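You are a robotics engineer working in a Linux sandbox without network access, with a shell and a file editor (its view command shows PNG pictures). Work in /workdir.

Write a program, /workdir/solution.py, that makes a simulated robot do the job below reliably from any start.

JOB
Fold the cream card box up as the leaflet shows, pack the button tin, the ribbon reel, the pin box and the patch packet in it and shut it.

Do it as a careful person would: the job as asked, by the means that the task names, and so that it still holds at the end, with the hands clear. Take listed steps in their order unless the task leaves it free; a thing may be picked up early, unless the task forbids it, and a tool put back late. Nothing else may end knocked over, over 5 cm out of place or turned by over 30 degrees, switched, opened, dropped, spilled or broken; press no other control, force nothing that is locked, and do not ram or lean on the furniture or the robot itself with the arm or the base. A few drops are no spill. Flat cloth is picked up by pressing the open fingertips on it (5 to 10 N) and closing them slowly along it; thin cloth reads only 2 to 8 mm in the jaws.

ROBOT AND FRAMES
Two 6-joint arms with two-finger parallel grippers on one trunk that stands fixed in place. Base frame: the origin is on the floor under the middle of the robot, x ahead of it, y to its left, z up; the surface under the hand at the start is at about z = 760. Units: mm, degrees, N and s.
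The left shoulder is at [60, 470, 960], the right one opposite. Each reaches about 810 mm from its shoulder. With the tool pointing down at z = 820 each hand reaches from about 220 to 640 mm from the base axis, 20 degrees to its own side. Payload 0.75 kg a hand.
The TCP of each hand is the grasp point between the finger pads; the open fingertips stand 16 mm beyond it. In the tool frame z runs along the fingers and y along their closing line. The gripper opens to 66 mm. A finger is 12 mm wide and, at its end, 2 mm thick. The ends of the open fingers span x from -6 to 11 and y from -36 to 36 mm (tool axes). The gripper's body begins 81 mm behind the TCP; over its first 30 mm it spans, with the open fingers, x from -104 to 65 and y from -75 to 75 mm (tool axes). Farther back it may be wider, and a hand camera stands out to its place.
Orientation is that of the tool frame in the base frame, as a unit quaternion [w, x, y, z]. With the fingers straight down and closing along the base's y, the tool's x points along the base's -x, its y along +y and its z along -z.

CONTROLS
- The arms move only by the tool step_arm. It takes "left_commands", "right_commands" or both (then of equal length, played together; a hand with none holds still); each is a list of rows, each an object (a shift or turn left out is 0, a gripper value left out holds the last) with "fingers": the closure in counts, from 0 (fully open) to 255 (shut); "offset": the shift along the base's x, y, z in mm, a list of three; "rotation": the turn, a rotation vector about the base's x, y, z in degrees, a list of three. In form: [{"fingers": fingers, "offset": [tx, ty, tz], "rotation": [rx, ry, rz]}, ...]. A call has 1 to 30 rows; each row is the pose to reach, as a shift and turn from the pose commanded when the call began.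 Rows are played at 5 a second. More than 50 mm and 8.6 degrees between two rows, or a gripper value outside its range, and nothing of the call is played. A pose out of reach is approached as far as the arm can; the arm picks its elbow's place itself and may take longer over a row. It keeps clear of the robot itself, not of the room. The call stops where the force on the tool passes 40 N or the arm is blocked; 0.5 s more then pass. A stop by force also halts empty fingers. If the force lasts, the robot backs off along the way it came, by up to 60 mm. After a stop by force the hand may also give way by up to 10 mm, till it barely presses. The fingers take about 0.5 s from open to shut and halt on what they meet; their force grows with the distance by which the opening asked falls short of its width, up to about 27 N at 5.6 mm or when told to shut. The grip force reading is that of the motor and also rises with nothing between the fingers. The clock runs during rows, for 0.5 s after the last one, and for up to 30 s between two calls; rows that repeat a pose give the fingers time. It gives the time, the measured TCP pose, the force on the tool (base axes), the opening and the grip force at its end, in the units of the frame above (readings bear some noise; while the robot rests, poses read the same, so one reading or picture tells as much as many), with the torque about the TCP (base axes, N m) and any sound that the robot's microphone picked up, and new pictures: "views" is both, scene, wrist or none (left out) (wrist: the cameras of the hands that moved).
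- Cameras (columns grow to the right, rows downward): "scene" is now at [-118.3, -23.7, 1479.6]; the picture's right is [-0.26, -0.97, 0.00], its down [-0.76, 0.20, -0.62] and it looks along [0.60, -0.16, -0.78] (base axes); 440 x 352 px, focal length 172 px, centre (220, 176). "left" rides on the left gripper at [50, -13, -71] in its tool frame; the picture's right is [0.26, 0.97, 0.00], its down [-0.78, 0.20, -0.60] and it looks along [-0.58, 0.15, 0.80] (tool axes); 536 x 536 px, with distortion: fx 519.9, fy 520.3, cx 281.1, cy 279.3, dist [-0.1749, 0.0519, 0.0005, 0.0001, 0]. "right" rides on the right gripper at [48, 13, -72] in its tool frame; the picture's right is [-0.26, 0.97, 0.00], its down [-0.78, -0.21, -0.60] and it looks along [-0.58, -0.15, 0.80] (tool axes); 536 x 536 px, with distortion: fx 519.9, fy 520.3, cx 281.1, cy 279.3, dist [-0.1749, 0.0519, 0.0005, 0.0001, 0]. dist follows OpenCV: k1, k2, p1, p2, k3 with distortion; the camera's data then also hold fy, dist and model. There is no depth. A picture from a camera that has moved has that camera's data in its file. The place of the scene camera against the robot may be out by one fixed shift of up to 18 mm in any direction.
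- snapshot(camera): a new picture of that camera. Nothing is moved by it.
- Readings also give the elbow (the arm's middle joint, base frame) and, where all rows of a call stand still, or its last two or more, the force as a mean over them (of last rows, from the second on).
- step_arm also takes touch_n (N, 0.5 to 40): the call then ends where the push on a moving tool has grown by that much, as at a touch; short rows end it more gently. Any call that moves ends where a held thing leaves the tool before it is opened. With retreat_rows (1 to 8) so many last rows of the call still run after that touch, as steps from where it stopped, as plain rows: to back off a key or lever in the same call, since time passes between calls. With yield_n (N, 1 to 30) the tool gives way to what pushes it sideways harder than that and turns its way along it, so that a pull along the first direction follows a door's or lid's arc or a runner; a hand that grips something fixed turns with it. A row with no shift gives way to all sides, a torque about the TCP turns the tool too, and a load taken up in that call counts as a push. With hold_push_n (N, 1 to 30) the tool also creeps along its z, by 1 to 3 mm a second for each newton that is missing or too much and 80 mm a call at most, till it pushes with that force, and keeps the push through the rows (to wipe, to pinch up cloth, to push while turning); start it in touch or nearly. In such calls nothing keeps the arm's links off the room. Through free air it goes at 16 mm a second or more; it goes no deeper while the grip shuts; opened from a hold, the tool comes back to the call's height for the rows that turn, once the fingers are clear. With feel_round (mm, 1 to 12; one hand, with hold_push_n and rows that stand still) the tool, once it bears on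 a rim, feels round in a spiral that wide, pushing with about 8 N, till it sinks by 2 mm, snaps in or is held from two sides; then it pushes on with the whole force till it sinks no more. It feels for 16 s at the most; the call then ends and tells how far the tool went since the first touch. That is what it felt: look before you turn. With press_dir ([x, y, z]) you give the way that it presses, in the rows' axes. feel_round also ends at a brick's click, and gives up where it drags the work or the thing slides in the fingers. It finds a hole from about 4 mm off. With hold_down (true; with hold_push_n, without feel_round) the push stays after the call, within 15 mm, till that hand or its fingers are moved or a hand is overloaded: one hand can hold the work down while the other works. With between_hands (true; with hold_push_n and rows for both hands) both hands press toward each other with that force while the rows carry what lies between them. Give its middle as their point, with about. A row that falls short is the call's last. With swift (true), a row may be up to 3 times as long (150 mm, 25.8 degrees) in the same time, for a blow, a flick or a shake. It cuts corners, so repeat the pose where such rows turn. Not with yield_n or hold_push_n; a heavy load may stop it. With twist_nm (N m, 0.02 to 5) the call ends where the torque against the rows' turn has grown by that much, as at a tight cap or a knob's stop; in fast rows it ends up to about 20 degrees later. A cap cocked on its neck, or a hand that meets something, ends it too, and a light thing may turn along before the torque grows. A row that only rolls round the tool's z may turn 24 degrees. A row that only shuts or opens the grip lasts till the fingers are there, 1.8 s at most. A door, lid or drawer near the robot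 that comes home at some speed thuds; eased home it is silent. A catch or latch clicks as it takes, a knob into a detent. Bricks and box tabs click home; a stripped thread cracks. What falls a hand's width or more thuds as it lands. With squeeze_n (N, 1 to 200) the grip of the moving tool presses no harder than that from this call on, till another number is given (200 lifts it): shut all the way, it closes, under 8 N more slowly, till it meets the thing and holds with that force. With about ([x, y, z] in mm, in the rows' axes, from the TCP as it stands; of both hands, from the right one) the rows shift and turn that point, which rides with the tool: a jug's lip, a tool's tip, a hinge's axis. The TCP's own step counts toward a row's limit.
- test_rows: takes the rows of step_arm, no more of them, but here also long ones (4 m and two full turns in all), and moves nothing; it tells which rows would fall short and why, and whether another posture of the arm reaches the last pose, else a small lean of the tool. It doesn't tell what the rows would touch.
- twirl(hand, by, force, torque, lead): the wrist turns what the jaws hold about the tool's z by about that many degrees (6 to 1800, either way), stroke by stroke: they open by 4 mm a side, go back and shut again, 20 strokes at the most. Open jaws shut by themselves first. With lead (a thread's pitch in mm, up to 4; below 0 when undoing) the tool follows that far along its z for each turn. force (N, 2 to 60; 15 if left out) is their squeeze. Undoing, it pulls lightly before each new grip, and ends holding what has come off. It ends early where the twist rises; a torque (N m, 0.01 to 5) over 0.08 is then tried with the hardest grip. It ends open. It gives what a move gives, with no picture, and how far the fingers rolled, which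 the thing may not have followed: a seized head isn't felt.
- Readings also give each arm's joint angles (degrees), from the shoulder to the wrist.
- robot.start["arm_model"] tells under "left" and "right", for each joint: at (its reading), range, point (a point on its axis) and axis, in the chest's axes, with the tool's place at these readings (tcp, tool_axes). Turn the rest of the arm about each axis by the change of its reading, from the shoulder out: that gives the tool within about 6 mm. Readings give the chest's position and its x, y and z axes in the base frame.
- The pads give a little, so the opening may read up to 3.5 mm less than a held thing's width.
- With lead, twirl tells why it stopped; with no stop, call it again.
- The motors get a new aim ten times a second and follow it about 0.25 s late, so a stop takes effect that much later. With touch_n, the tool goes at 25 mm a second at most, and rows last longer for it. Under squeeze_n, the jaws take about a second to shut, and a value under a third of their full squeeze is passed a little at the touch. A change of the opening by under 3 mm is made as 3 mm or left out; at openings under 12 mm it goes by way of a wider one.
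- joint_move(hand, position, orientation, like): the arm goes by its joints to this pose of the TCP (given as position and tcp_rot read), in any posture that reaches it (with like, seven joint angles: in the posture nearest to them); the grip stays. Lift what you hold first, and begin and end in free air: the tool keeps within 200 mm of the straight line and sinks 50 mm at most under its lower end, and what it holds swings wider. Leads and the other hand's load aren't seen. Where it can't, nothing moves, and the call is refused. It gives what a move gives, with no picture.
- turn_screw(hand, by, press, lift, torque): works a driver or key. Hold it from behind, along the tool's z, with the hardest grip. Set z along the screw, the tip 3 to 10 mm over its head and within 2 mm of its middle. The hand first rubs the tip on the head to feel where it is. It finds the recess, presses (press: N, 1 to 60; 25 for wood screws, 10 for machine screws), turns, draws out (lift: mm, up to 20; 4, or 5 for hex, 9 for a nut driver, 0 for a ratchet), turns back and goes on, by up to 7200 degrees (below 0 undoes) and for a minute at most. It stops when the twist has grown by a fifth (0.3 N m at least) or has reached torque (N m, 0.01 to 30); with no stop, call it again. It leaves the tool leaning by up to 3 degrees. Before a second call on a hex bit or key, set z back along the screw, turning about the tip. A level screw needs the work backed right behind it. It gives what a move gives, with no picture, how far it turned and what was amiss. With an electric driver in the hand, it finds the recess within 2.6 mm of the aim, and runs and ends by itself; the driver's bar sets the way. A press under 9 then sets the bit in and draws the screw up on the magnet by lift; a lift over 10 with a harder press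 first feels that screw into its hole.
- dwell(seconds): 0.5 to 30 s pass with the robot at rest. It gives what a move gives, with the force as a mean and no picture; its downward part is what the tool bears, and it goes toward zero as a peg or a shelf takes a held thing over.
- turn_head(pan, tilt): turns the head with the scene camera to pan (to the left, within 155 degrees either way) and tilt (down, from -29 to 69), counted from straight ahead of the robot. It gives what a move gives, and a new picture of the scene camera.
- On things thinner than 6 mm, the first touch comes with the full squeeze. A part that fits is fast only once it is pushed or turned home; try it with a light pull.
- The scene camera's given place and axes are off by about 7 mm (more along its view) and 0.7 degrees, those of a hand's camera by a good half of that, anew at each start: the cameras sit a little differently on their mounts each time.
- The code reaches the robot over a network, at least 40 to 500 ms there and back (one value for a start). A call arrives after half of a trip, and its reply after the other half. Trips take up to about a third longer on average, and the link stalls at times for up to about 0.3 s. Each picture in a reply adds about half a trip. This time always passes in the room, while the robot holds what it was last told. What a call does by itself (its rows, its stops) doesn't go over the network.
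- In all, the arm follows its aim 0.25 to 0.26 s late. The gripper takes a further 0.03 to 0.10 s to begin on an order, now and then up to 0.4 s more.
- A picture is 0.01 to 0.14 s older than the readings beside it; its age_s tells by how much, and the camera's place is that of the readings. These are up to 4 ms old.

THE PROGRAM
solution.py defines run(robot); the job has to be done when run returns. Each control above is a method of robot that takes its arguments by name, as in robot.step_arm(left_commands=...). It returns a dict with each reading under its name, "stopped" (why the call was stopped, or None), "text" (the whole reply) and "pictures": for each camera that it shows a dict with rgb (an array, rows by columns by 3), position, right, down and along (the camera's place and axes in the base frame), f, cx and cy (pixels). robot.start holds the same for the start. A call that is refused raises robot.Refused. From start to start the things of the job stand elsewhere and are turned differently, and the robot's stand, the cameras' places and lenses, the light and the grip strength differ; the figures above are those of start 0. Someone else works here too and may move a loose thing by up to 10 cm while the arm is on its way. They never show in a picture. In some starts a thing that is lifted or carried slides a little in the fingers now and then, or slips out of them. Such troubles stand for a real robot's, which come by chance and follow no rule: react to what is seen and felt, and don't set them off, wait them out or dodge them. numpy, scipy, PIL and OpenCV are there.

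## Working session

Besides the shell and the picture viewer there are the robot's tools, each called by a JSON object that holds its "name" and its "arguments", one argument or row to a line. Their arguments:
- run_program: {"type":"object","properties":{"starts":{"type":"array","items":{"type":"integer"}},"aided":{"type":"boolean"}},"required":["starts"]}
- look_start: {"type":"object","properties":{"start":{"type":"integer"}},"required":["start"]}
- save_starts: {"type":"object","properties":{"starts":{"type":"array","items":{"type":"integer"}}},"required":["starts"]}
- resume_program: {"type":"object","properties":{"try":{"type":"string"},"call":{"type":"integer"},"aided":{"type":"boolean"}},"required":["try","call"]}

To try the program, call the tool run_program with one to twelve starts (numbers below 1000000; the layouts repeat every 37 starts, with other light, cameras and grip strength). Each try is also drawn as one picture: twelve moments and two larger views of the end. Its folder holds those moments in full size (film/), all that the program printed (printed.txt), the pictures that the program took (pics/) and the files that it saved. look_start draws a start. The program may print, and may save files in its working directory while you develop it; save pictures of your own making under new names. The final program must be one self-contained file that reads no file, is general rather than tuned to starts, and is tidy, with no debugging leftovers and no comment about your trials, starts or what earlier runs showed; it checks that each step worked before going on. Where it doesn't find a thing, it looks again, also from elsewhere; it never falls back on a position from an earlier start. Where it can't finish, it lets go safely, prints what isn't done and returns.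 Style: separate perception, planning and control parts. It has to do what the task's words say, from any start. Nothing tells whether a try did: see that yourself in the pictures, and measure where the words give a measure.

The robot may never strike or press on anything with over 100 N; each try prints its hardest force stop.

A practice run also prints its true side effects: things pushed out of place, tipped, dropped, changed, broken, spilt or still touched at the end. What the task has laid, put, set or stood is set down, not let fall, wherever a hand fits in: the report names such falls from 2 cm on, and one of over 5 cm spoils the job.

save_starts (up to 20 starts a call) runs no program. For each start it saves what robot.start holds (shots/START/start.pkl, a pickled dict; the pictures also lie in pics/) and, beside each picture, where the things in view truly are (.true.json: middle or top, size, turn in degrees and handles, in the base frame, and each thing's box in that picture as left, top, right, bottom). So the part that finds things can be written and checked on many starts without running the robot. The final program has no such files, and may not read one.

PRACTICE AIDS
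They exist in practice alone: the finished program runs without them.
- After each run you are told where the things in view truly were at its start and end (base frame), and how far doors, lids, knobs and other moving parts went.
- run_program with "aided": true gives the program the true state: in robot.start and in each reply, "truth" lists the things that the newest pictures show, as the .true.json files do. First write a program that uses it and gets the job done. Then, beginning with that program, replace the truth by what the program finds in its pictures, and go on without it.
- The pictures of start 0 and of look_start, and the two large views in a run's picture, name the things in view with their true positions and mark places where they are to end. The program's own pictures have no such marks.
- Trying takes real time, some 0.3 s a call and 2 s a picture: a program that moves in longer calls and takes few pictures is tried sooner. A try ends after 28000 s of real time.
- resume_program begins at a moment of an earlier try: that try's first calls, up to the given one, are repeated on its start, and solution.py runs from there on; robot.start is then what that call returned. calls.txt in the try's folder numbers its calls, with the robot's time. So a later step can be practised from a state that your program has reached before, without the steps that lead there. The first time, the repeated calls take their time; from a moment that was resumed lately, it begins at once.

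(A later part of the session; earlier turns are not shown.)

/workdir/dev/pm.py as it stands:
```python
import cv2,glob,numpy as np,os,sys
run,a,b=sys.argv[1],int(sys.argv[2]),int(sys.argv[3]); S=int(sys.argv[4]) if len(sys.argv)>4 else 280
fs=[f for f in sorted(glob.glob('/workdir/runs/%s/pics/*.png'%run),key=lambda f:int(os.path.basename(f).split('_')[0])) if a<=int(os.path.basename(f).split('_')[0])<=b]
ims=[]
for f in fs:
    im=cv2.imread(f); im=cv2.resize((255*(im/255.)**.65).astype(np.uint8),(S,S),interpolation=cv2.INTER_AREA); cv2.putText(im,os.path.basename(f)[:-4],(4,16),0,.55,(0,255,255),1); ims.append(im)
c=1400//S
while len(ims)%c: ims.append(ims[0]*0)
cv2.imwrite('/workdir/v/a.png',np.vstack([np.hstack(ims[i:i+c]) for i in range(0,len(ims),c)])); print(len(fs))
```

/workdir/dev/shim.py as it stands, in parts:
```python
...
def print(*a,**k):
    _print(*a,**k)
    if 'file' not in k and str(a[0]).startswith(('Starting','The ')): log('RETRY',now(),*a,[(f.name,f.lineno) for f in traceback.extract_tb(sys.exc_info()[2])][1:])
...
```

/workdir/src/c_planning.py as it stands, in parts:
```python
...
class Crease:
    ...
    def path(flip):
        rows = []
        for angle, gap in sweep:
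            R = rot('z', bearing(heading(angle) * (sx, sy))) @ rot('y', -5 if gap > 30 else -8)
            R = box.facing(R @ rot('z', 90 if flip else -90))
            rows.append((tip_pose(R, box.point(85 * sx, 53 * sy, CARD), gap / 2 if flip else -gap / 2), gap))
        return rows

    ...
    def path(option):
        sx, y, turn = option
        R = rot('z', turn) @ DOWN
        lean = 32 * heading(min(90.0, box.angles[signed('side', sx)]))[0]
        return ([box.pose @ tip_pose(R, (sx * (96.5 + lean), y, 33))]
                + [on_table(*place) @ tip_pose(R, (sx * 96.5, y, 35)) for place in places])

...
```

View /workdir/v/a49.png

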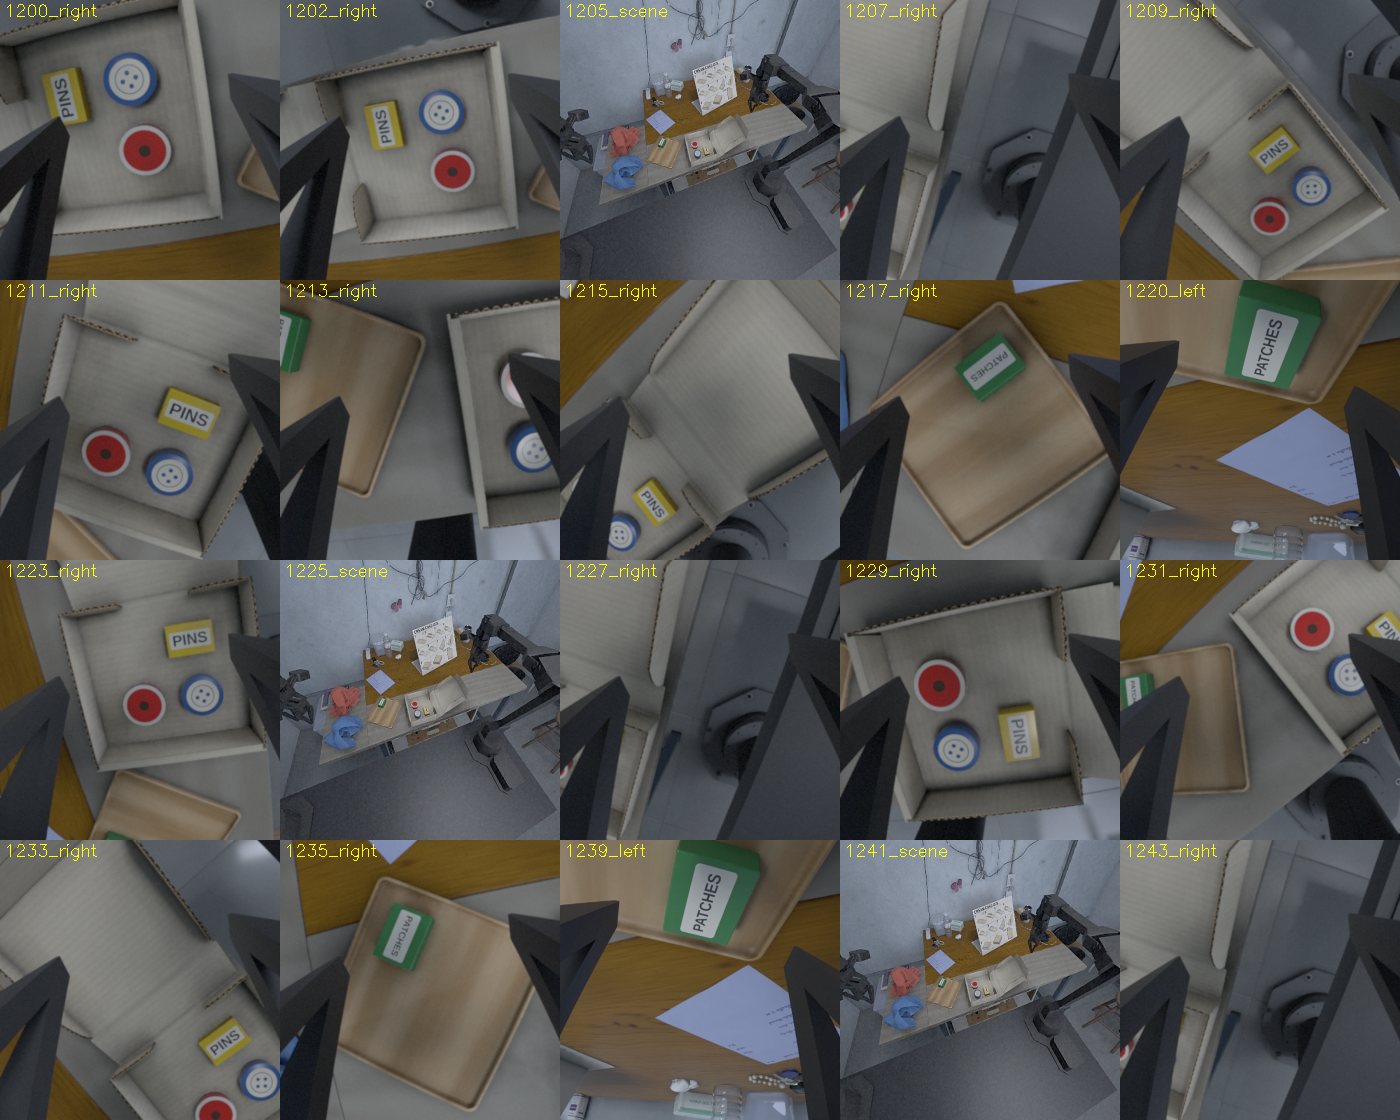

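View /workdir/v/b49.png

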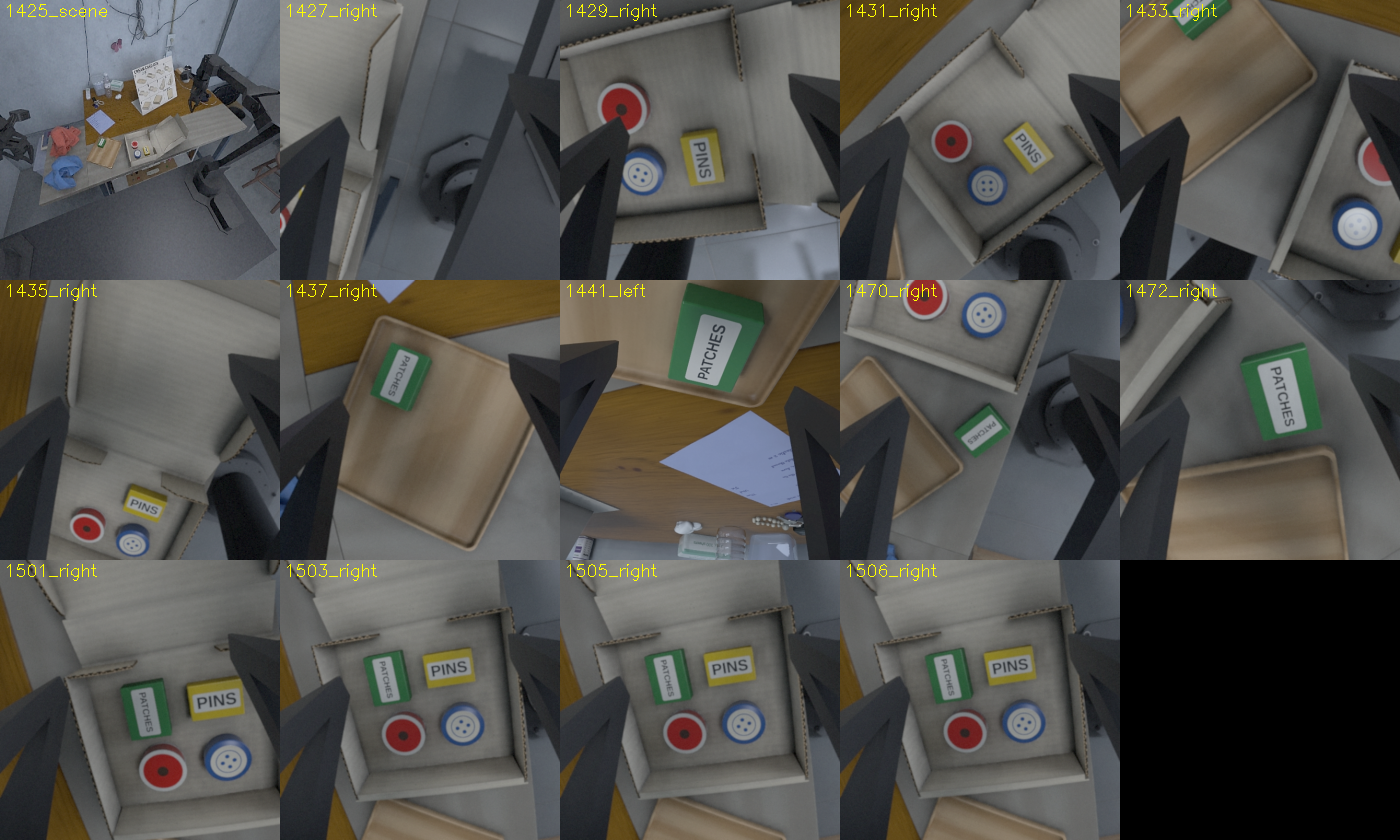

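```bash
cd /workdir; grep -n "^def \|^class " src/b_perception.py src/c_planning.py | tr '\n' ' '; echo; awk '/^THINGS/,0' src/b_perception.py | head -150; grep -n "THINGS" src/*.py | head
```

```text
src/b_perception.py:7:class View: src/b_perception.py:64:class Edges: src/b_perception.py:179:def beyond(name): src/b_perception.py:184:def search_place(view, box, reach, turn, step, blur): src/b_perception.py:206:def search_angle(view, box, camera, name): src/b_perception.py:223:class Fit: src/b_perception.py:309:def find_box(view, box): src/b_perception.py:340:def find_shut_box(view, box): src/b_perception.py:351:def find_held_box(view, box): src/b_perception.py:358:def find_blank(view): src/b_perception.py:372:def adjust_arm(arm, fits, box, box_known): src/b_perception.py:394:def fit_blank(arm, view, box, rough): src/b_perception.py:405:def calibrate_arm(arm, views, box, box_known): src/b_perception.py:418:def colour_map(rgb, hue, pale=0.15): src/b_perception.py:425:def plan_view(view, centre, half, step, height): src/b_perception.py:432:def patch_map(view, name, centre, half): src/b_perception.py:442:def colour_peaks(view, name, centre, half, count=3): src/b_perception.py:451:def find_tray(view): src/b_perception.py:475:def fit_thing(view, name, patch): src/b_perception.py:498:def find_thing(view, name): src/c_planning.py:12:class Room: src/c_planning.py:30:def viewpoint(arm, R, target, distance): src/c_planning.py:36:def viewpoints(arm, room, target, distances, pitches=(0, 20), rolls=(0,), turn=30): src/c_planning.py:46:def slant_cost(box, name, camera): src/c_planning.py:56:def view_cost(box, camera, panels): src/c_planning.py:62:def calibration_tour(arm, room, box, targets, q, count): src/c_planning.py:88:def easiest(arm, options, path_of, cost=lambda option: 0.0):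 src/c_planning.py:97:class Crease: src/c_planning.py:186:def plan_crease(arm, box, name): src/c_planning.py:192:def plan_ear(arm, box, sx, sy): src/c_planning.py:211:def plan_shift(arm, box, places, sides=(-1, 1)): src/c_planning.py:227:def on_floor(box, x, y): src/c_planning.py:232:def across(box, x, rear, front, turn=0.0, lean=0.0): src/c_planning.py:239:def section(name, y, out=0.0, **angles): src/c_planning.py:244:def on_hem(slope, radius): src/c_planning.py:249:def lowest(path): src/c_planning.py:254:def clearance(A, B): src/c_planning.py:262:def plan_wall(arm, box, others): src/c_planning.py:289:def plan_press(arm, box, other, q): src/c_planning.py:303:def plan_tuck(box): src/c_planning.py:309:def plan_corner(arm, box, sx): src/c_planning.py:326:def plan_anchor(arm, box, height): src/c_planning.py:337:def plan_raise(arm, box): src/c_planning.py:351:def finger_room(T, gap, points): src/c_planning.py:360:class Hold: src/c_planning.py:381:def holds(arm, thing, obstacles, tried=()): src/c_planning.py:390:def spacing(thing, obstacles): src/c_planning.py:395:def plan_packing(arm, box, thing, others, obstacles, tried): src/c_planning.py:413:def plan_relay(giver, taker, thing, obstacles, tried, nearest_x): src/c_planning.py:431:def behind(box, total, out=0.0): src/c_planning.py:440:def brace(box, total, wide=False): src/c_planning.py:448:def plan_flap(arm, box, depth): 
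src/a_geometry.py:377:THINGS = {'ribbon reel': (355, (50, 50, 20), True), 'pin box': (50, (52, 36, 18), False),
src/a_geometry.py:387:        self.size, self.round = size or THINGS[name][1], THINGS[name][2]
src/b_perception.py:438:    score = cv2.filter2D(colour_map(rgb, THINGS[name][0]) * shown, -1, core / core.sum() - 2.5 * ring / ring.sum())
src/b_perception.py:453:    maps = {name: patch_map(view, name, (410, 100), 260) for name in THINGS}
src/b_perception.py:455:    wide = {name: cv2.dilate(np.minimum(maps[name][0], 0.3), np.ones((5, 5))) for name in THINGS}
src/b_perception.py:459:        rolled = {(name, k): np.roll(wide[name], -steps[k], (0, 1)) for name in THINGS for k in range(4)}
src/b_perception.py:461:            score = sum(rolled[pair] for pair in zip(THINGS, order))[21:-21, 21:-21]
src/b_perception.py:466:    for name, k in zip(THINGS, order):
src/b_perception.py:481:    _, (long, short, height), is_round = THINGS[name]
src/b_perception.py:500:    colour = colour_map(cv2.GaussianBlur(view.rgb, (0, 0), 0.9), THINGS[name][0], 0.3)
```

```bash
cd /workdir; awk '/^class Hold/,/^def plan_anchor|^def behind/' src/c_planning.py | head -130; awk '/^def viewpoints/,/^def view_cost/' src/c_planning.py
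```

```text
class Hold:
    """A way to hold a thing: turned by yaw about it, and leaning by pitch about the closing line."""
    LIFT = 70.0  # a thing is carried this high

    def __init__(self, thing, yaw, pitch):
        self.yaw, self.width = yaw, thing.size[0 if yaw % 180 == 90 else 1]
        self.tool = tip_pose(rot('z', yaw) @ rot('y', pitch) @ DOWN, (0, 0, 5 + 0.08 * abs(pitch)))
        self.cost = 0.3 * abs(pitch) + 0.5 * (self.width - thing.size[1])
        self.wide, self.narrow = min(OPEN, self.width + 22.0), self.width + 8.0

    def on(self, thing):
        return thing.pose() @ self.tool

    def merit(self, arm, thing, obstacles, gap):
        """How well it suits the arm and the room round a thing; -inf if it can't be done."""
        T = self.on(thing)
        ease = arm.ease(T, above(T, self.LIFT))
        room = finger_room(T, gap, obstacles) if ease > 2 else 0.0
        return min(ease, 10) + 2 * min(room, 6) - self.cost if room > 0.5 else -np.inf


def holds(arm, thing, obstacles, tried=()):
    """The holds in which an arm can take a thing, the best first; those like the tool poses tried come late."""
    options = [Hold(thing, yaw, pitch) for yaw in range(0, 360, 30 if thing.round else 90)
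               for pitch in (0, 10, -10, 20, -20)]
    rated = [(hold.merit(arm, thing, obstacles, hold.wide)
              - 20 * sum(np.less(apart(hold.on(thing), T), 15).all() for T in tried), hold) for hold in options]
    return [hold for merit, hold in sorted(rated, key=lambda pair: -pair[0]) if merit > -np.inf]


def spacing(thing, obstacles):
    """How far a thing keeps from other things' outlines."""
    return np.linalg.norm(thing.outline()[:24, None, :2] - obstacles[:, :2], axis=2).min()


def plan_packing(arm, box, thing, others, obstacles, tried):
    """A hold on a thing and its place in the box, corners first; None if the arm can't do it."""
    spots = [(box.point(x, y, 0)[:2], 9 * (x == 0) + 9 * (y == -6) + 0.02 * y)
             for x in (-35, 0, 35) for y in (-40, -6, 28)]
    spots = [(spot, cost) for spot, cost in spots if all(np.hypot(*(spot - other.place[:2])) > 45 for other in others)]
    for hold in holds(arm, thing, obstacles, tried):
        rated = []
        for (spot, cost), turn in itertools.product(spots, range(0, 360, 90)):
            laid = Thing(thing.name, (*spot, place_of(box.pose)[2] + turn - hold.yaw), thing.size)
            free = spacing(laid, obstacles)
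            if free > 4:
                rated.append((hold.merit(arm, laid, obstacles, hold.narrow) + 0.3 * min(free, 10) - cost, laid))
        merit, laid = max(rated, key=lambda pair: pair[0], default=(-np.inf, None))
        if merit > -np.inf:
            return hold, laid
    return None


def plan_relay(giver, taker, thing, obstacles, tried, nearest_x):
    """A hold on a thing, and a free place for it that both arms reach; None if there is none."""
    spots = np.array(list(itertools.product(np.arange(nearest_x, 500, 8), np.arange(-130, 130, 8))))
    free = np.linalg.norm(spots[:, None] - obstacles[:, :2], axis=2).min(1)
    reach = np.max([np.linalg.norm(spots - shoulder[:2], axis=1) for shoulder in SHOULDER.values()], 0)
    cost = reach - 3 * np.minimum(free, 52)
    takes = holds(giver, thing, obstacles, tried)[:8]
    for spot in [spots[k] for k in np.argsort(cost) if free[k] > 38][:25]:
        for turn, hold in itertools.product((0, 180, 30, 210, -30, 150, 60, 240), takes):
            laid = Thing(thing.name, (*spot, bearing(spot - SHOULDER[taker.side][:2]) + turn), thing.size)
            if hold.merit(giver, laid, obstacles, hold.narrow) > -np.inf and holds(taker, laid, obstacles):
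                return hold, laid
    return None


SHUTTING_X = -30.0  # the section of the box in which both hands work on the lid


def behind(box, total, out=0.0):
def viewpoints(arm, room, target, distances, pitches=(0, 20), rolls=(0,), turn=30):
    """All the tool poses, with their joint angles, from which a hand can well look at a point."""
    found = []
    for yaw, pitch, roll, distance in itertools.product(range(-180, 180, turn), pitches, rolls, distances):
        T = viewpoint(arm, rot('z', yaw) @ rot('y', pitch) @ rot('x', roll) @ DOWN, target, distance)
        if room.allows(T) and arm.ease(T) > 8 and abs(arm.joints(T)[3]) < 85:
            found.append((T, arm.joints(T)))
    return found


def slant_cost(box, name, camera):
    """A panel shows ill edge on, and from far off its line, where two angles look alike."""
    parent, middle, outward, _ = PANELS[name]
    x, y, z = apply(inv(box.pose @ panel_frames(box.angles)[parent]), camera[:3, 3]) - (*middle, 0)
    out = np.dot((x, y), outward)
    sight, angle = bearing((out, z)), box.angles[name]
    slant = abs(sight - min(angle, 40)) * min(1.0, np.hypot(out, z) / 150)
    return 6 * max(0.0, slant - 62) + (0.0 if 'ear' in name else 10 * max(0.0, 13 - abs(sight - angle)))


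def view_cost(box, camera, panels):
```

```bash
cd /workdir; sed -n 1,62p src/b_perception.py; sed -n 415,513p src/b_perception.py; sed -n 372,396p src/a_geometry.py; sed -n 8,35p src/c_planning.py; sed -n 348,359p src/c_planning.py
```

```text
# ======================================================================================
# Perception
# ======================================================================================

class View:
    """A picture with its camera's model and pose, and a mask of what the fingers leave free."""

    def __init__(self, picture, T=None):
        self.rgb = np.ascontiguousarray(picture['rgb'])
        self.height, self.width = self.rgb.shape[:2]
        self.focal = np.array([picture['f'], picture.get('fy', picture['f'])])
        self.centre = np.array([picture['cx'], picture['cy']])
        self.dist = np.array(picture.get('dist', np.zeros(5)), float)
        axes = np.array([picture['right'], picture['down'], picture['along']], float).T
        self.pose = pose(ortho(axes), picture['position']) if T is None else T
        self.shade = np.log(self.rgb.astype(np.float32) @ np.float32([0.15, 0.35, 0.5]) + 10)
        self.free = np.zeros((self.height, self.width), np.uint8)
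        self.free[3:-3, 3:-3] = 1
        self.gradients = {}
        self.joints = None

    def mask_fingers(self, mount, gap, margin):
        for sign in (1, -1):
            points = apply(inv(mount), finger_points(sign, gap))
            outline = np.clip(self.pixels(points[points[:, 2] > 3]), -3000, 3000).astype(np.int32)
            hidden = cv2.fillConvexPoly(np.zeros_like(self.free), cv2.convexHull(outline), 1)
            self.free[cv2.dilate(hidden, np.ones((2 * margin + 1,) * 2, np.uint8)) > 0] = 0

    def pixels(self, X):
        """Projects points that are given in the camera's frame."""
        depth = np.maximum(X[..., 2], 1.0)
        x, y = X[..., 0] / depth, X[..., 1] / depth
        k1, k2, p1, p2, _ = self.dist
        r2 = np.minimum(x * x + y * y, 1.2)
        k = 1 + k1 * r2 + k2 * r2 * r2
        bent = [x * k + 2 * p1 * x * y + p2 * (r2 + 2 * x * x), y * k + p1 * (r2 + 2 * y * y) + 2 * p2 * x * y]
        return np.stack(bent, -1) * self.focal + self.centre

    def project(self, points):
        return self.pixels(apply(inv(self.pose), points))

    def on_level(self, uv, height):
        """Roughly, the point at that height that shows at a pixel."""
        ray = self.pose[:3, :3] @ (*(uv - self.centre) / self.focal, 1)
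        return self.pose[:3, 3] + ray * (height - self.pose[2, 3]) / min(ray[2], -0.05)

    def shows(self, uv):
        u = np.clip(np.rint(uv[..., 0]), 0, self.width - 1).astype(int)
        v = np.clip(np.rint(uv[..., 1]), 0, self.height - 1).astype(int)
        return self.free[v, u] > 0

    def darkening(self, uv, normals, blur):
        """How much darker the picture gets across the normals."""
        if blur not in self.gradients:
            soft = cv2.GaussianBlur(self.shade, (0, 0), blur)
            slopes = [cv2.Sobel(soft, cv2.CV_32F, 1, 0), cv2.Sobel(soft, cv2.CV_32F, 0, 1)]
            self.gradients[blur] = np.dstack(slopes) * (-blur * 2.5 / 8)
        uv = uv.astype(np.float32)
        return (cv2.remap(self.gradients[blur], uv[..., 0], uv[..., 1], cv2.INTER_LINEAR) * normals).sum(-1)

    return box, len(fits)


def colour_map(rgb, hue, pale=0.15):
    """How strongly each pixel has that hue; a saturation under pale does not count."""
    h, s, v = np.moveaxis(cv2.cvtColor(rgb.astype(np.float32) / 255, cv2.COLOR_RGB2HSV), -1, 0)
    width = 12 if 30 < hue < 70 else 18 if hue > 300 else 40
    return np.exp(-(wrap(h - hue) / width) ** 2) * np.clip((s - pale) / 0.35, 0, 1) * np.clip(v / 0.08, 0, 1)


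def plan_view(view, centre, half, step, height):
    """The picture redrawn as a map of the level plane at that height, with the x and y of its pixels."""
    x, y = np.meshgrid(*[c + np.arange(-half, half + step, step) for c in centre[:2]], indexing='ij')
    uv = view.project(np.dstack([x, y, np.full_like(x, height)])).astype(np.float32)
    return cv2.remap(view.rgb, uv[..., 0], uv[..., 1], cv2.INTER_LINEAR), view.shows(uv), x, y


def patch_map(view, name, centre, half):
    """How well a patch of a thing's colour and size stands out, at each x and y about a centre."""
    step = 3.0
    rgb, shown, x, y = plan_view(view, centre, half + 60, step, TABLE + 18)
    radius = step * np.hypot(*np.mgrid[-20:21, -20:21])
    core, ring = radius < 27, (radius > 35) & (radius < 58)
    score = cv2.filter2D(colour_map(rgb, THINGS[name][0]) * shown, -1, core / core.sum() - 2.5 * ring / ring.sum())
    return [a[20:-20, 20:-20] for a in (score, x, y)]


def colour_peaks(view, name, centre, half, count=3):
    """The places on the table that look most like a thing."""
    score, x, y = patch_map(view, name, centre, half)
    for _ in range(count):
        peak = np.array([x.flat[score.argmax()], y.flat[score.argmax()]])
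        score[np.hypot(x - peak[0], y - peak[1]) < 90] = -np.inf
        yield peak


def find_tray(view):
    """The tray's pose and the rough places of the things, from the square in which they lie on it."""
    maps = {name: patch_map(view, name, (410, 100), 260) for name in THINGS}
    _, x, y = maps['pin box']
    wide = {name: cv2.dilate(np.minimum(maps[name][0], 0.3), np.ones((5, 5))) for name in THINGS}
    best = (-np.inf,)
    for yaw in range(0, 90, 6):
        steps = [np.rint(61 / 3 * heading(yaw + 45 + 90 * k)).astype(int) for k in range(4)]
        rolled = {(name, k): np.roll(wide[name], -steps[k], (0, 1)) for name in THINGS for k in range(4)}
        for order in itertools.permutations(range(4)):
            score = sum(rolled[pair] for pair in zip(THINGS, order))[21:-21, 21:-21]
            if score.max() > best[0]:
                best = (score.max(), np.add(np.unravel_index(score.argmax(), score.shape), 21), steps, order)
    merit, middle, steps, order = best
    places = {}
    for name, k in zip(THINGS, order):
        i, j = middle + steps[k]
        near = np.where(np.hypot(x - x[i, j], y - y[i, j]) < 16, maps[name][0], -9)
        places[name] = np.array([x.flat[near.argmax()], y.flat[near.argmax()]])
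    centre = np.mean(list(places.values()), 0)
    yaw = bearing(sum(heading(4 * bearing(p - centre) - 180) for p in places.values())) / 4
    return (on_table(*centre, yaw), places) if merit > 0.4 else None


def fit_thing(view, name, patch):
    """The thing whose silhouette fits a patch of pixels best, and how many mm it is out."""
    directions = np.array([heading(angle) for angle in range(0, 360, 12)]).T
    seen = (patch @ directions).max(0)
    middle = view.on_level(patch.mean(0), SHELF + 10)
    scale = np.linalg.norm(middle - view.pose[:3, 3]) / view.focal[0]
    _, (long, short, height), is_round = THINGS[name]
    fits = []
    for size in [(long, short, height)] + ([] if is_round else [(long, height, short)]):
        def misfit(x):
            return np.r_[((view.project(Thing(name, x[:3], size).outline()) @ directions).max(0) - seen) * scale - x[3],
                         0.7 * (x[3] - (2.5 if name == 'ribbon reel' else 0.0))]  # the reel has a white rim

        for yaw in (0,) if is_round else (0, 60, 120):
            solution = least_squares(misfit, (*middle[:2], yaw, 0), max_nfev=20)
            error = np.sqrt(np.mean(solution.fun ** 2))
            if 1.5 < error < 4:  # glare may have taken the colour from a corner
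                solution = least_squares(misfit, solution.x, loss='cauchy', max_nfev=30)
                error = min(error, 0.8 + np.percentile(abs(solution.fun), 75))
            fits.append((Thing(name, solution.x[:3], size), error + 0.2 * (size[2] > height)))
    return min(fits, key=lambda fit: fit[1])


def find_thing(view, name):
    """A thing that shows whole in a picture by a hand's camera, or None."""
    colour = colour_map(cv2.GaussianBlur(view.rgb, (0, 0), 0.9), THINGS[name][0], 0.3)
    clear = cv2.erode(view.free, np.ones((3, 3)))
    for least, grain in ((0.4, 2), (0.6, 4), (0.25, 4)):  # the ground may share some colour, or the thing lack some
        coloured = cv2.morphologyEx((colour > least).astype(np.uint8), cv2.MORPH_OPEN, np.ones((grain, grain)))
        _, labels, stats, _ = cv2.connectedComponentsWithStats(cv2.dilate(coloured, np.ones((7, 7))))
        fits = []
        for k in np.flatnonzero(stats[:, cv2.CC_STAT_AREA] > 700):
            v, u = np.nonzero((labels == k) & (coloured > 0))
            if k and clear[v, u].all():
                fits.append(fit_thing(view, name, cv2.convexHull(np.c_[u, v].astype(np.int32))[:, 0] - 0.5))
        thing, error = min(fits, key=lambda fit: fit[1], default=(None, np.inf))
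        if error < 2.0 and (grain == 2 or error < 1.5 and thing.size == THINGS[name][1]):
            return thing
    return None
# ======================================================================================
# Model of the things to pack
# ======================================================================================

# name: hue in degrees, size (long, short, height), whether it is round
THINGS = {'ribbon reel': (355, (50, 50, 20), True), 'pin box': (50, (52, 36, 18), False),
          'patch packet': (130, (56, 42, 20), False), 'button tin': (225, (49, 49, 20), True)}
SHELF = TABLE + 3.3  # the floors of the tray and of the box


class Thing:
    """A thing that lies at (x, y, yaw), with its size as it lies."""

    def __init__(self, name, place, size=None):
        self.name, self.place = name, np.array(place, float)
        self.size, self.round = size or THINGS[name][1], THINGS[name][2]

    def pose(self):
        return pose(rot('z', self.place[2]), (*self.place[:2], SHELF))

    def outline(self):
        """Points round its foot and its top."""
        ring = np.array([heading(angle) for angle in range(0, 360, 15)])
        ring = ring if self.round else ring / abs(ring).max(1, keepdims=True)
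        return apply(self.pose(), [(x, y, z) for z in (0, self.size[2]) for x, y in ring * self.size[:2] / 2])
                + [(x, y, 17) for x in (-6, 11) for y in (-36, 36)] + [(0, 0, -200)], float)
NEAREST_X = 256.0  # nearer than this, a hand that works on the table comes close to the robot's trunk


class Room:
    """Where a hand may go freely: over the things on the table and short of the leaflet."""

    def __init__(self):
        self.leaflet_x = 550.0
        self.height = 88.0  # over the table
        self.fence_y = np.inf  # beyond it, the left hand is at work

    def overreach(self, T):
        """How far a hand at T stands out toward the leaflet."""
        x, _, z = (apply(T, HULL) - (0, 0, TABLE)).T
        return max(0.0, np.minimum(x - self.leaflet_x - 0.25 * z, 3 * (320 - z)).max())

    def allows(self, T):
        _, y, z = apply(T, HULL).T
        return z.min() > TABLE + self.height and y.max() < self.fence_y and not self.overreach(T) and T[0, 3] > 240


def viewpoint(arm, R, target, distance):
    """The tool pose of orientation R whose camera looks at a point from that far."""
    camera = R @ arm.mount()[:3, :3]
    return pose(camera, target - camera[:, 2] * distance) @ inv(arm.mount())


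    return path(easiest(arm, itertools.product((0, 180), (58, 48, 38)), path, lambda option: -0.1 * option[1]))


def finger_room(T, gap, points):
    """How far the nearest of some points is from the fingers and the body of a hand."""
    x, y, z = apply(inv(T), points).T
    up, out = TIP[2] - z, abs(y) - gap / 2
    finger = np.max([abs(x - TIP[0]) - 4.9 - 0.41 * up, -out, out - 1.3 - 0.43 * up, -up], 0)
    body = np.max([-104 - x, x - 65, abs(y) - 75, z + 81], 0)
    return min(finger.min(), body.min())
```

```bash
cd /workdir; sed -n 30,235p src/d_control.py
```

```text
class Hand:
    """Moves one soft arm along true poses: its orders allow for sag, friction and the push that is wanted."""

    def __init__(self, link, side, room):
        self.link, self.side, self.room, self.arm = link, side, room, Arm(side)
        self.q = self.joints()  # what the arm is meant to be at
        self.gap = OPEN
        self.push = np.zeros(3)
        self.slack = np.zeros(6)  # at which end of its friction each joint stands
        self.bias = np.zeros(6)
        self.ordered = forward(side, self.q - SAG * weight_torques(joint_frames(side, self.q)))
        self.in_step = False  # whether the robot's commanded pose is known to be self.ordered
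        link.hands.append(self)

    def reading(self, name):
        return self.link.reply[self.side + '_' + name]

    def read_pose(self):
        w, x, y, z = self.reading('tcp_rot')
        return pose(Rotation.from_quat((x, y, z, w)).as_matrix(), self.reading('position'))

    def joints(self):
        return inverse(self.side, self.read_pose())

    def now(self):
        return self.arm.tool(self.joints())

    def aim(self):
        return self.arm.tool(self.q)

    def opening(self):
        return self.reading('finger_gap')

    def force(self):
        return np.array(self.link.reply.get(self.side + '_mean force', self.reading('wrist_force')))

    def tipping(self):
        """The torque on the hand about the point between its fingertips."""
        return self.reading('moment') - np.cross(self.now()[:3, :3] @ TIP, self.force()) / 1000

    def error(self):
        return apply(self.now(), TIP) - apply(self.aim(), TIP)

    def order(self, q):
        """The pose to command so that the joints come to q and the fingertips push with self.push."""
        chain = joint_frames(self.side, q)
        weight, load = weight_torques(chain), torques(chain, apply(chain[-1], TIP), self.push)
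        loaded = 1.7 * np.clip(load / 4, -1, 1)
        self.slack = np.clip(self.slack + 5 * (q - self.q) + np.clip(0.15 * load, -0.4, 0.4),
                             np.maximum(loaded, 0) - 1, np.minimum(loaded, 0) + 1)
        self.q = q
        friction = np.array([0.18, 0.2 + 0.085 * abs(weight[1]), 0.33, 0.2, 0.23, 0.15])
        return forward(self.side, q - SAG * weight + COMPLIANCE * load + self.slack * friction + self.bias)

    def row(self, T, gap):
        return {'offset': (T[:3, 3] - self.ordered[:3, 3]).tolist(),
                'rotation': rotvec(T[:3, :3] @ self.ordered[:3, :3].T).tolist(),
                'fingers': float(np.clip((65.9 - gap) / 0.2595, 0, 255)) if gap > 0 else 255.0}

    def send(self, orders, **options):
        """Plays (pose, gap) orders, while another hand keeps up its push.  Tells whether they ran to their end."""
        while orders:
            distance, angle = apart(self.ordered, orders[0][0])
            steps = int(max(distance / 45, angle / 8)) + 1
            orders = [(blend(self.ordered, orders[0][0], k / steps), orders[0][1]) for k in range(1, steps)] + orders
            played = {self: orders[:30]}
            played.update({other: [(other.order(other.q), other.gap)] * len(played[self])
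                           for other in self.link.hands if other is not self and other.push.any()})
            reply = self.link.call('step_arm', **options, **{
                hand.side + '_commands': [hand.row(*order) for order in rows] for hand, rows in played.items()})
            done = len(played[self])
            if 'out of reach' in reply['text']:
                self.in_step = False
            for hand, rows in played.items():
                hand.ordered = rows[-1][0]
            if reply['stopped']:  # a stop sets the commanded pose of both hands to the measured one
                for hand in self.link.hands:
                    hand.ordered, hand.in_step = hand.read_pose(), False
            if reply['stopped'] and 'held thing left' not in reply['stopped']:
                for hand in self.link.hands:
                    hand.q, hand.push, hand.slack, hand.bias = hand.joints(), np.zeros(3), np.zeros(6), np.zeros(6)
                return False
            if reply['stopped']:
                done = int(re.search(r'row (\d+)', reply['stopped']).group(1)) - 1
            orders = orders[done:]
        return True

    def follow(self, path, speed=6.0, gap=None, hold=0, push=(0, 0, 0), **options):
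        """Goes along poses, or (pose, gap) pairs, at speed mm a row, and stays for hold more rows."""
        if gap is not None:
            self.gap = gap
        waypoints, start = [], self.aim()
        for item in path:
            T, end_gap = item if isinstance(item, tuple) else (item, self.gap)
            distance, angle = apart(start, T)
            steps = int(max(distance / speed, angle / min(7.0, 0.6 * speed))) + 1
            waypoints += [(self.arm.joints(blend(start, T, t)), self.gap + t * (end_gap - self.gap))
                          for t in np.arange(1, steps + 1) / steps]
            start, self.gap = T, end_gap
        if any(q is None for q, _ in waypoints):
            raise Unfinished('a pose is out of the %s hand\'s reach' % self.side)
        waypoints += [(waypoints[-1][0] if waypoints else self.q, self.gap)] * hold
        orders = []
        for q, row_gap in waypoints:
            self.push = self.push + np.clip(np.asarray(push, float) - self.push, -3, (3, 3, 6))
            orders.append((self.order(q), row_gap))
        return self.send(orders, **options)

    def travel(self, T, gap=None, hold=0):
        """A free move along a line in joint space, kept from dipping and from swinging out to the leaflet."""
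        start, end = self.q, self.arm.joints(T)
        if end is None:
            raise Unfinished('a pose is out of the %s hand\'s reach' % self.side)
        floor = min(self.aim()[2, 3], T[2, 3])
        allowed = max(self.room.overreach(self.aim()), self.room.overreach(T))
        path, previous = [self.aim()], self.aim()
        for t in np.linspace(0, 1, int(abs(end - start).max() / 2) + 2)[1:]:
            plain = self.arm.tool(start + t * (end - start))
            raised = shift(min(0.0, allowed - self.room.overreach(plain)), 0, max(0.0, floor - plain[2, 3])) @ plain
            here = raised if self.arm.joints(raised) is not None else plain
            distance, angle = apart(path[-1], here)
            if distance > 34 or angle > 6.9:
                path.append(previous)
            previous = here
        if not self.follow(path[1:] + [T], 35, gap, hold):
            raise Unfinished('the %s hand met something on its way' % self.side)
        self.get_in_step()

    def get_in_step(self):
        """After a stop the commanded pose is uncertain; in free air it can be set anew."""
        if not self.in_step or np.linalg.norm(self.error()) > 10:
            T = self.order(self.q)
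            x, y, z, w = Rotation.from_matrix(T[:3, :3]).as_quat().tolist()
            self.link.call('joint_move', hand=self.side, position=T[:3, 3].tolist(), orientation=[w, x, y, z],
                           like=self.reading('joint angles'))
            self.ordered, self.in_step = T, True

    def servo(self, path, speed=3.0, within=1.2, tries=3, limit=28.0, gap=None, hold=0, **options):
        """Follows a path, then leans into what error is left.  Tells whether the hand got there."""
        self.follow(path, speed, gap, hold, **options)
        for _ in range(tries):
            error = np.linalg.norm(self.error())
            if error < within or np.linalg.norm(self.force()) > limit:
                break
            self.bias = self.bias + (self.q - self.joints()) * min(1.0, 5 / error)
            self.follow([], hold=1, **options)
        return np.linalg.norm(self.error()) < 2 * within

    def relax(self):
        """Takes the leaning back."""
        orders, steps = [], int(abs(self.bias).max() / 0.4) + 1
        if self.bias.any():
            for self.bias in np.linspace(self.bias, np.zeros(6), steps + 1)[1:]:
                orders.append((self.order(self.q), self.gap))
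        self.send(orders)

    def trimmed(self, force):
        """The push to ask for next, so that the hand comes to press down with this force."""
        return np.array([*self.push[:2], np.clip(self.push[2] - 0.6 * (force - self.force()[2]), -force - 15, 0)])

    def press(self, force, within=3.0, aside=(0, 0)):
        push = (*aside, min(self.push[2], max(-0.7 * force, self.force()[2] - force - 2)))
        for _ in range(5):
            self.follow([], hold=max(2, int(abs(push[2] - self.push[2]) / 3) + 1), push=push)
            if abs(self.force()[2] - force) < within:
                break
            push = self.trimmed(force)

    def ease_off(self, force=0.0):
        self.follow([], hold=int(np.ceil(max(abs(self.push[:2]).max() / 3, (-self.push[2] - force) / 6, 0))),
                    push=(0, 0, -force))

    def stand(self, T, force, gap=OPEN):
        """Sets the fingertips down from above at the pose T, and presses."""
        self.servo([(above(T, 7), gap)], 10, within=1.0, tries=2)
        self.follow([T], 2)
        self.press(force)

    def over(self, T):
        """The pose straight above T at which the fingertips are clear."""
        return above(T, max(0.0, TABLE + self.room.height - apply(T, TIP)[2]))

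    def toward(self, T):
        """The farthest pose on the way to T that the arm reaches."""
        steps = [blend(self.aim(), T, t) for t in np.linspace(1, 0, 11)]
        return next((step for step in steps if self.arm.ease(step) > -3), steps[-1])

    def rise(self):
        """Lets the push go and draws the hand straight up."""
        self.ease_off(min(12.0, -self.push[2]))
        self.follow([self.toward(above(self.aim(), 7))], 3)
        self.bias = np.zeros(6)
        self.follow([self.toward(self.over(self.aim()))], 18)
        self.get_in_step()

    def look(self):
        picture = self.link.picture(self.side)
        view = View(picture, self.now() @ self.arm.mount())
        view.joints = self.joints()
        view.mask_fingers(self.arm.mount(), self.opening(), 7 if self.arm.calibrated else 32)
        return view


def outer_bears(hand, crease):
    """Whether the outer fingertip of a hand that stands at a crease takes a good part of its push."""
    return hand.tipping() @ crease.axis > -0.15
```

```bash
cd /workdir; cat > dev/al.py <<'E'
import glob,os,sys
run=sys.argv[1]
pics=sorted((int(os.path.basename(f).split('_')[0]),os.path.basename(f)) for f in glob.glob('/workdir/runs/%s/pics/*.png'%run))
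pics=[p for p in pics if p[0]>0]
calls=[l.split() for l in open('/workdir/runs/%s/calls.txt'%run)]
k=0;out=[];last=0
for c in calls:
    tag=''
    if c[3] in('snapshot','turn_head') and k<len(pics): tag=pics[k][1];k+=1
    out.append((int(c[0]),float(c[1]),float(c[1])-last,c[3],tag));last=float(c[1])
a,b=int(sys.argv[2]),int(sys.argv[3])
ia=[i for i,o in enumerate(out) if o[4] and int(o[4].split('_')[0])>=a][0]
ib=[i for i,o in enumerate(out) if o[4] and int(o[4].split('_')[0])<=b][-1]
for o in out[ia:ib+1]: print('%d %.1f +%.1f %s %s'%o)
print(len(pics),k)
E
python3 dev/al.py 114_start38 984 1013; ls runs/114_start38/film; cat runs/114_start38/pics/988_right.json | head -30
```

```text
920 1834.1 +0.2 snapshot 984_left.png
921 1837.5 +3.4 step_arm 
922 1844.3 +6.8 step_arm 
923 1845.2 +0.9 step_arm 
924 1845.4 +0.2 snapshot 988_right.png
925 1847.4 +2.0 step_arm 
926 1848.3 +0.9 step_arm 
927 1849.3 +1.0 step_arm 
928 1850.6 +1.3 step_arm 
929 1852.0 +1.4 step_arm 
930 1852.9 +0.9 step_arm 
931 1853.8 +0.9 step_arm 
932 1855.4 +1.6 step_arm 
933 1858.7 +3.3 step_arm 
934 1859.8 +1.1 step_arm 
935 1861.1 +1.3 step_arm 
936 1863.3 +2.2 step_arm 
937 1865.8 +2.5 step_arm 
938 1867.9 +2.1 step_arm 
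939 1868.9 +1.0 joint_move 
940 1869.8 +0.9 step_arm 
941 1870.8 +1.0 step_arm 
942 1872.3 +1.5 step_arm 
943 1873.2 +0.9 step_arm 
944 1875.0 +1.8 step_arm 
945 1877.3 +2.3 step_arm 
946 1877.6 +0.3 snapshot 1011_right.png
947 1880.7 +3.1 step_arm 
948 1880.9 +0.2 snapshot 1013_right.png
124 124
00_0s.png
01_72s.png
02_141s.png
03_225s.png
04_351s.png
05_559s.png
06_853s.png
07_1051s.png
08_1296s.png
09_1595s.png
10_1985s.png
11_2287s.png
{"position": [202.1, 50.6, 911.0], "right": [-0.1553, 0.9865, 0.0502], "down": [0.6629, 0.0664, 0.7457], "along": [0.7323, 0.1491, -0.6644], "f": 519.9, "cx": 281.1, "cy": 279.3, "fy": 520.3, "dist": [-0.1749, 0.0519, 0.0005, 0.0001, 0], "model": "radial", "age_s": 0.019}
```

```bash
cd /workdir; python3 - <<'E'
import cv2,numpy as np
a=cv2.imread('runs/114_start38/pics/1015_scene.png')[60:260,40:290]
b=cv2.imread('runs/114_start38/pics/1216_scene.png')[60:260,40:290]
a=cv2.resize(np.hstack([a,b]),None,fx=2.8,fy=2.8,interpolation=cv2.INTER_CUBIC)
cv2.imwrite('v/a.png',(255*(a/255.)**.7).astype(np.uint8))
E
python3 dev/pm.py 114_start43 0 0 >/dev/null 2>&1; python3 - <<'E'
import cv2,numpy as np
a=cv2.imread('/workdir/runs/114_start38/pics/1015_scene.png')[60:260,40:290]
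b=cv2.imread('/workdir/runs/114_start38/pics/1216_scene.png')[60:260,40:290]
a=cv2.resize(np.hstack([a,b]),None,fx=2.8,fy=2.8,interpolation=cv2.INTER_CUBIC)
cv2.imwrite('/workdir/v/c.png',(255*(a/255.)**.7).astype(np.uint8))
E
```

```text
(no output)
```

View /workdir/v/c.png

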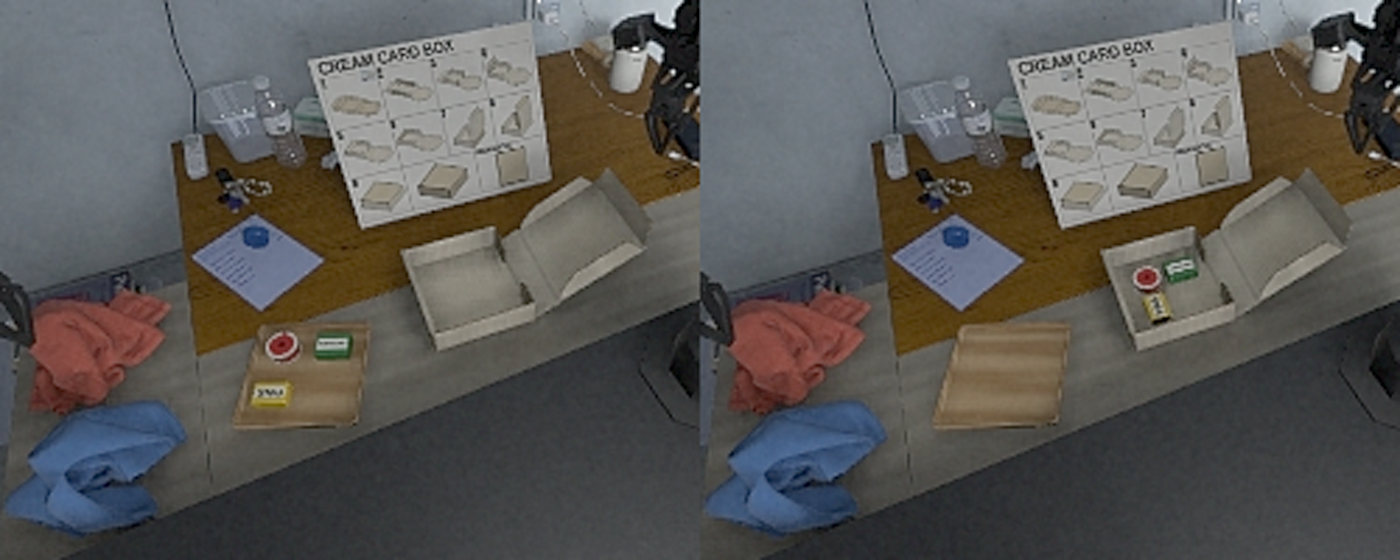

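```bash
cd /workdir; ls runs/114_start43/pics | grep png | sort -n | tail -40 | tr '\n' ' '; python3 dev/al.py 114_start43 480 760 | awk '$5!="" || $4!="step_arm"' | tr '\n' ';'; python3 dev/pm.py 114_start43 520 1300 233
```

```text
396_right.png 398_right.png 400_right.png 425_right.png 446_right.png 470_right.png 472_right.png 474_right.png 491_right.png 493_right.png 495_right.png 497_right.png 522_right.png 541_right.png 551_right.png 562_right.png 655_right.png 664_right.png 666_right.png 669_right.png 671_right.png 750_right.png 838_right.png 923_right.png 931_right.png 933_right.png 935_right.png 937_right.png 1017_right.png 1028_right.png 1030_right.png 1032_right.png 1035_right.png 1116_right.png 1194_right.png 1203_right.png 1206_right.png 1208_right.png 1210_right.png 1296_right.png 441 789.1 +0.0 snapshot 491_right.png;443 794.5 +0.1 snapshot 493_right.png;445 801.1 +0.1 snapshot 495_right.png;447 802.7 +0.1 snapshot 497_right.png;471 844.8 +0.2 snapshot 522_right.png;489 878.9 +0.1 snapshot 541_right.png;498 901.5 +0.0 snapshot 551_right.png;509 922.4 +0.1 snapshot 562_right.png;519 949.5 +0.8 joint_move ;568 1014.0 +0.9 joint_move ;593 1047.3 +0.8 joint_move ;599 1059.7 +0.1 snapshot 655_right.png;608 1100.8 +0.0 snapshot 664_right.png;610 1108.9 +0.1 snapshot 666_right.png;612 1116.6 +0.1 snapshot 669_right.png;614 1125.4 +0.1 snapshot 671_right.png;691 1247.8 +0.1 snapshot 750_right.png;78 78;28
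```

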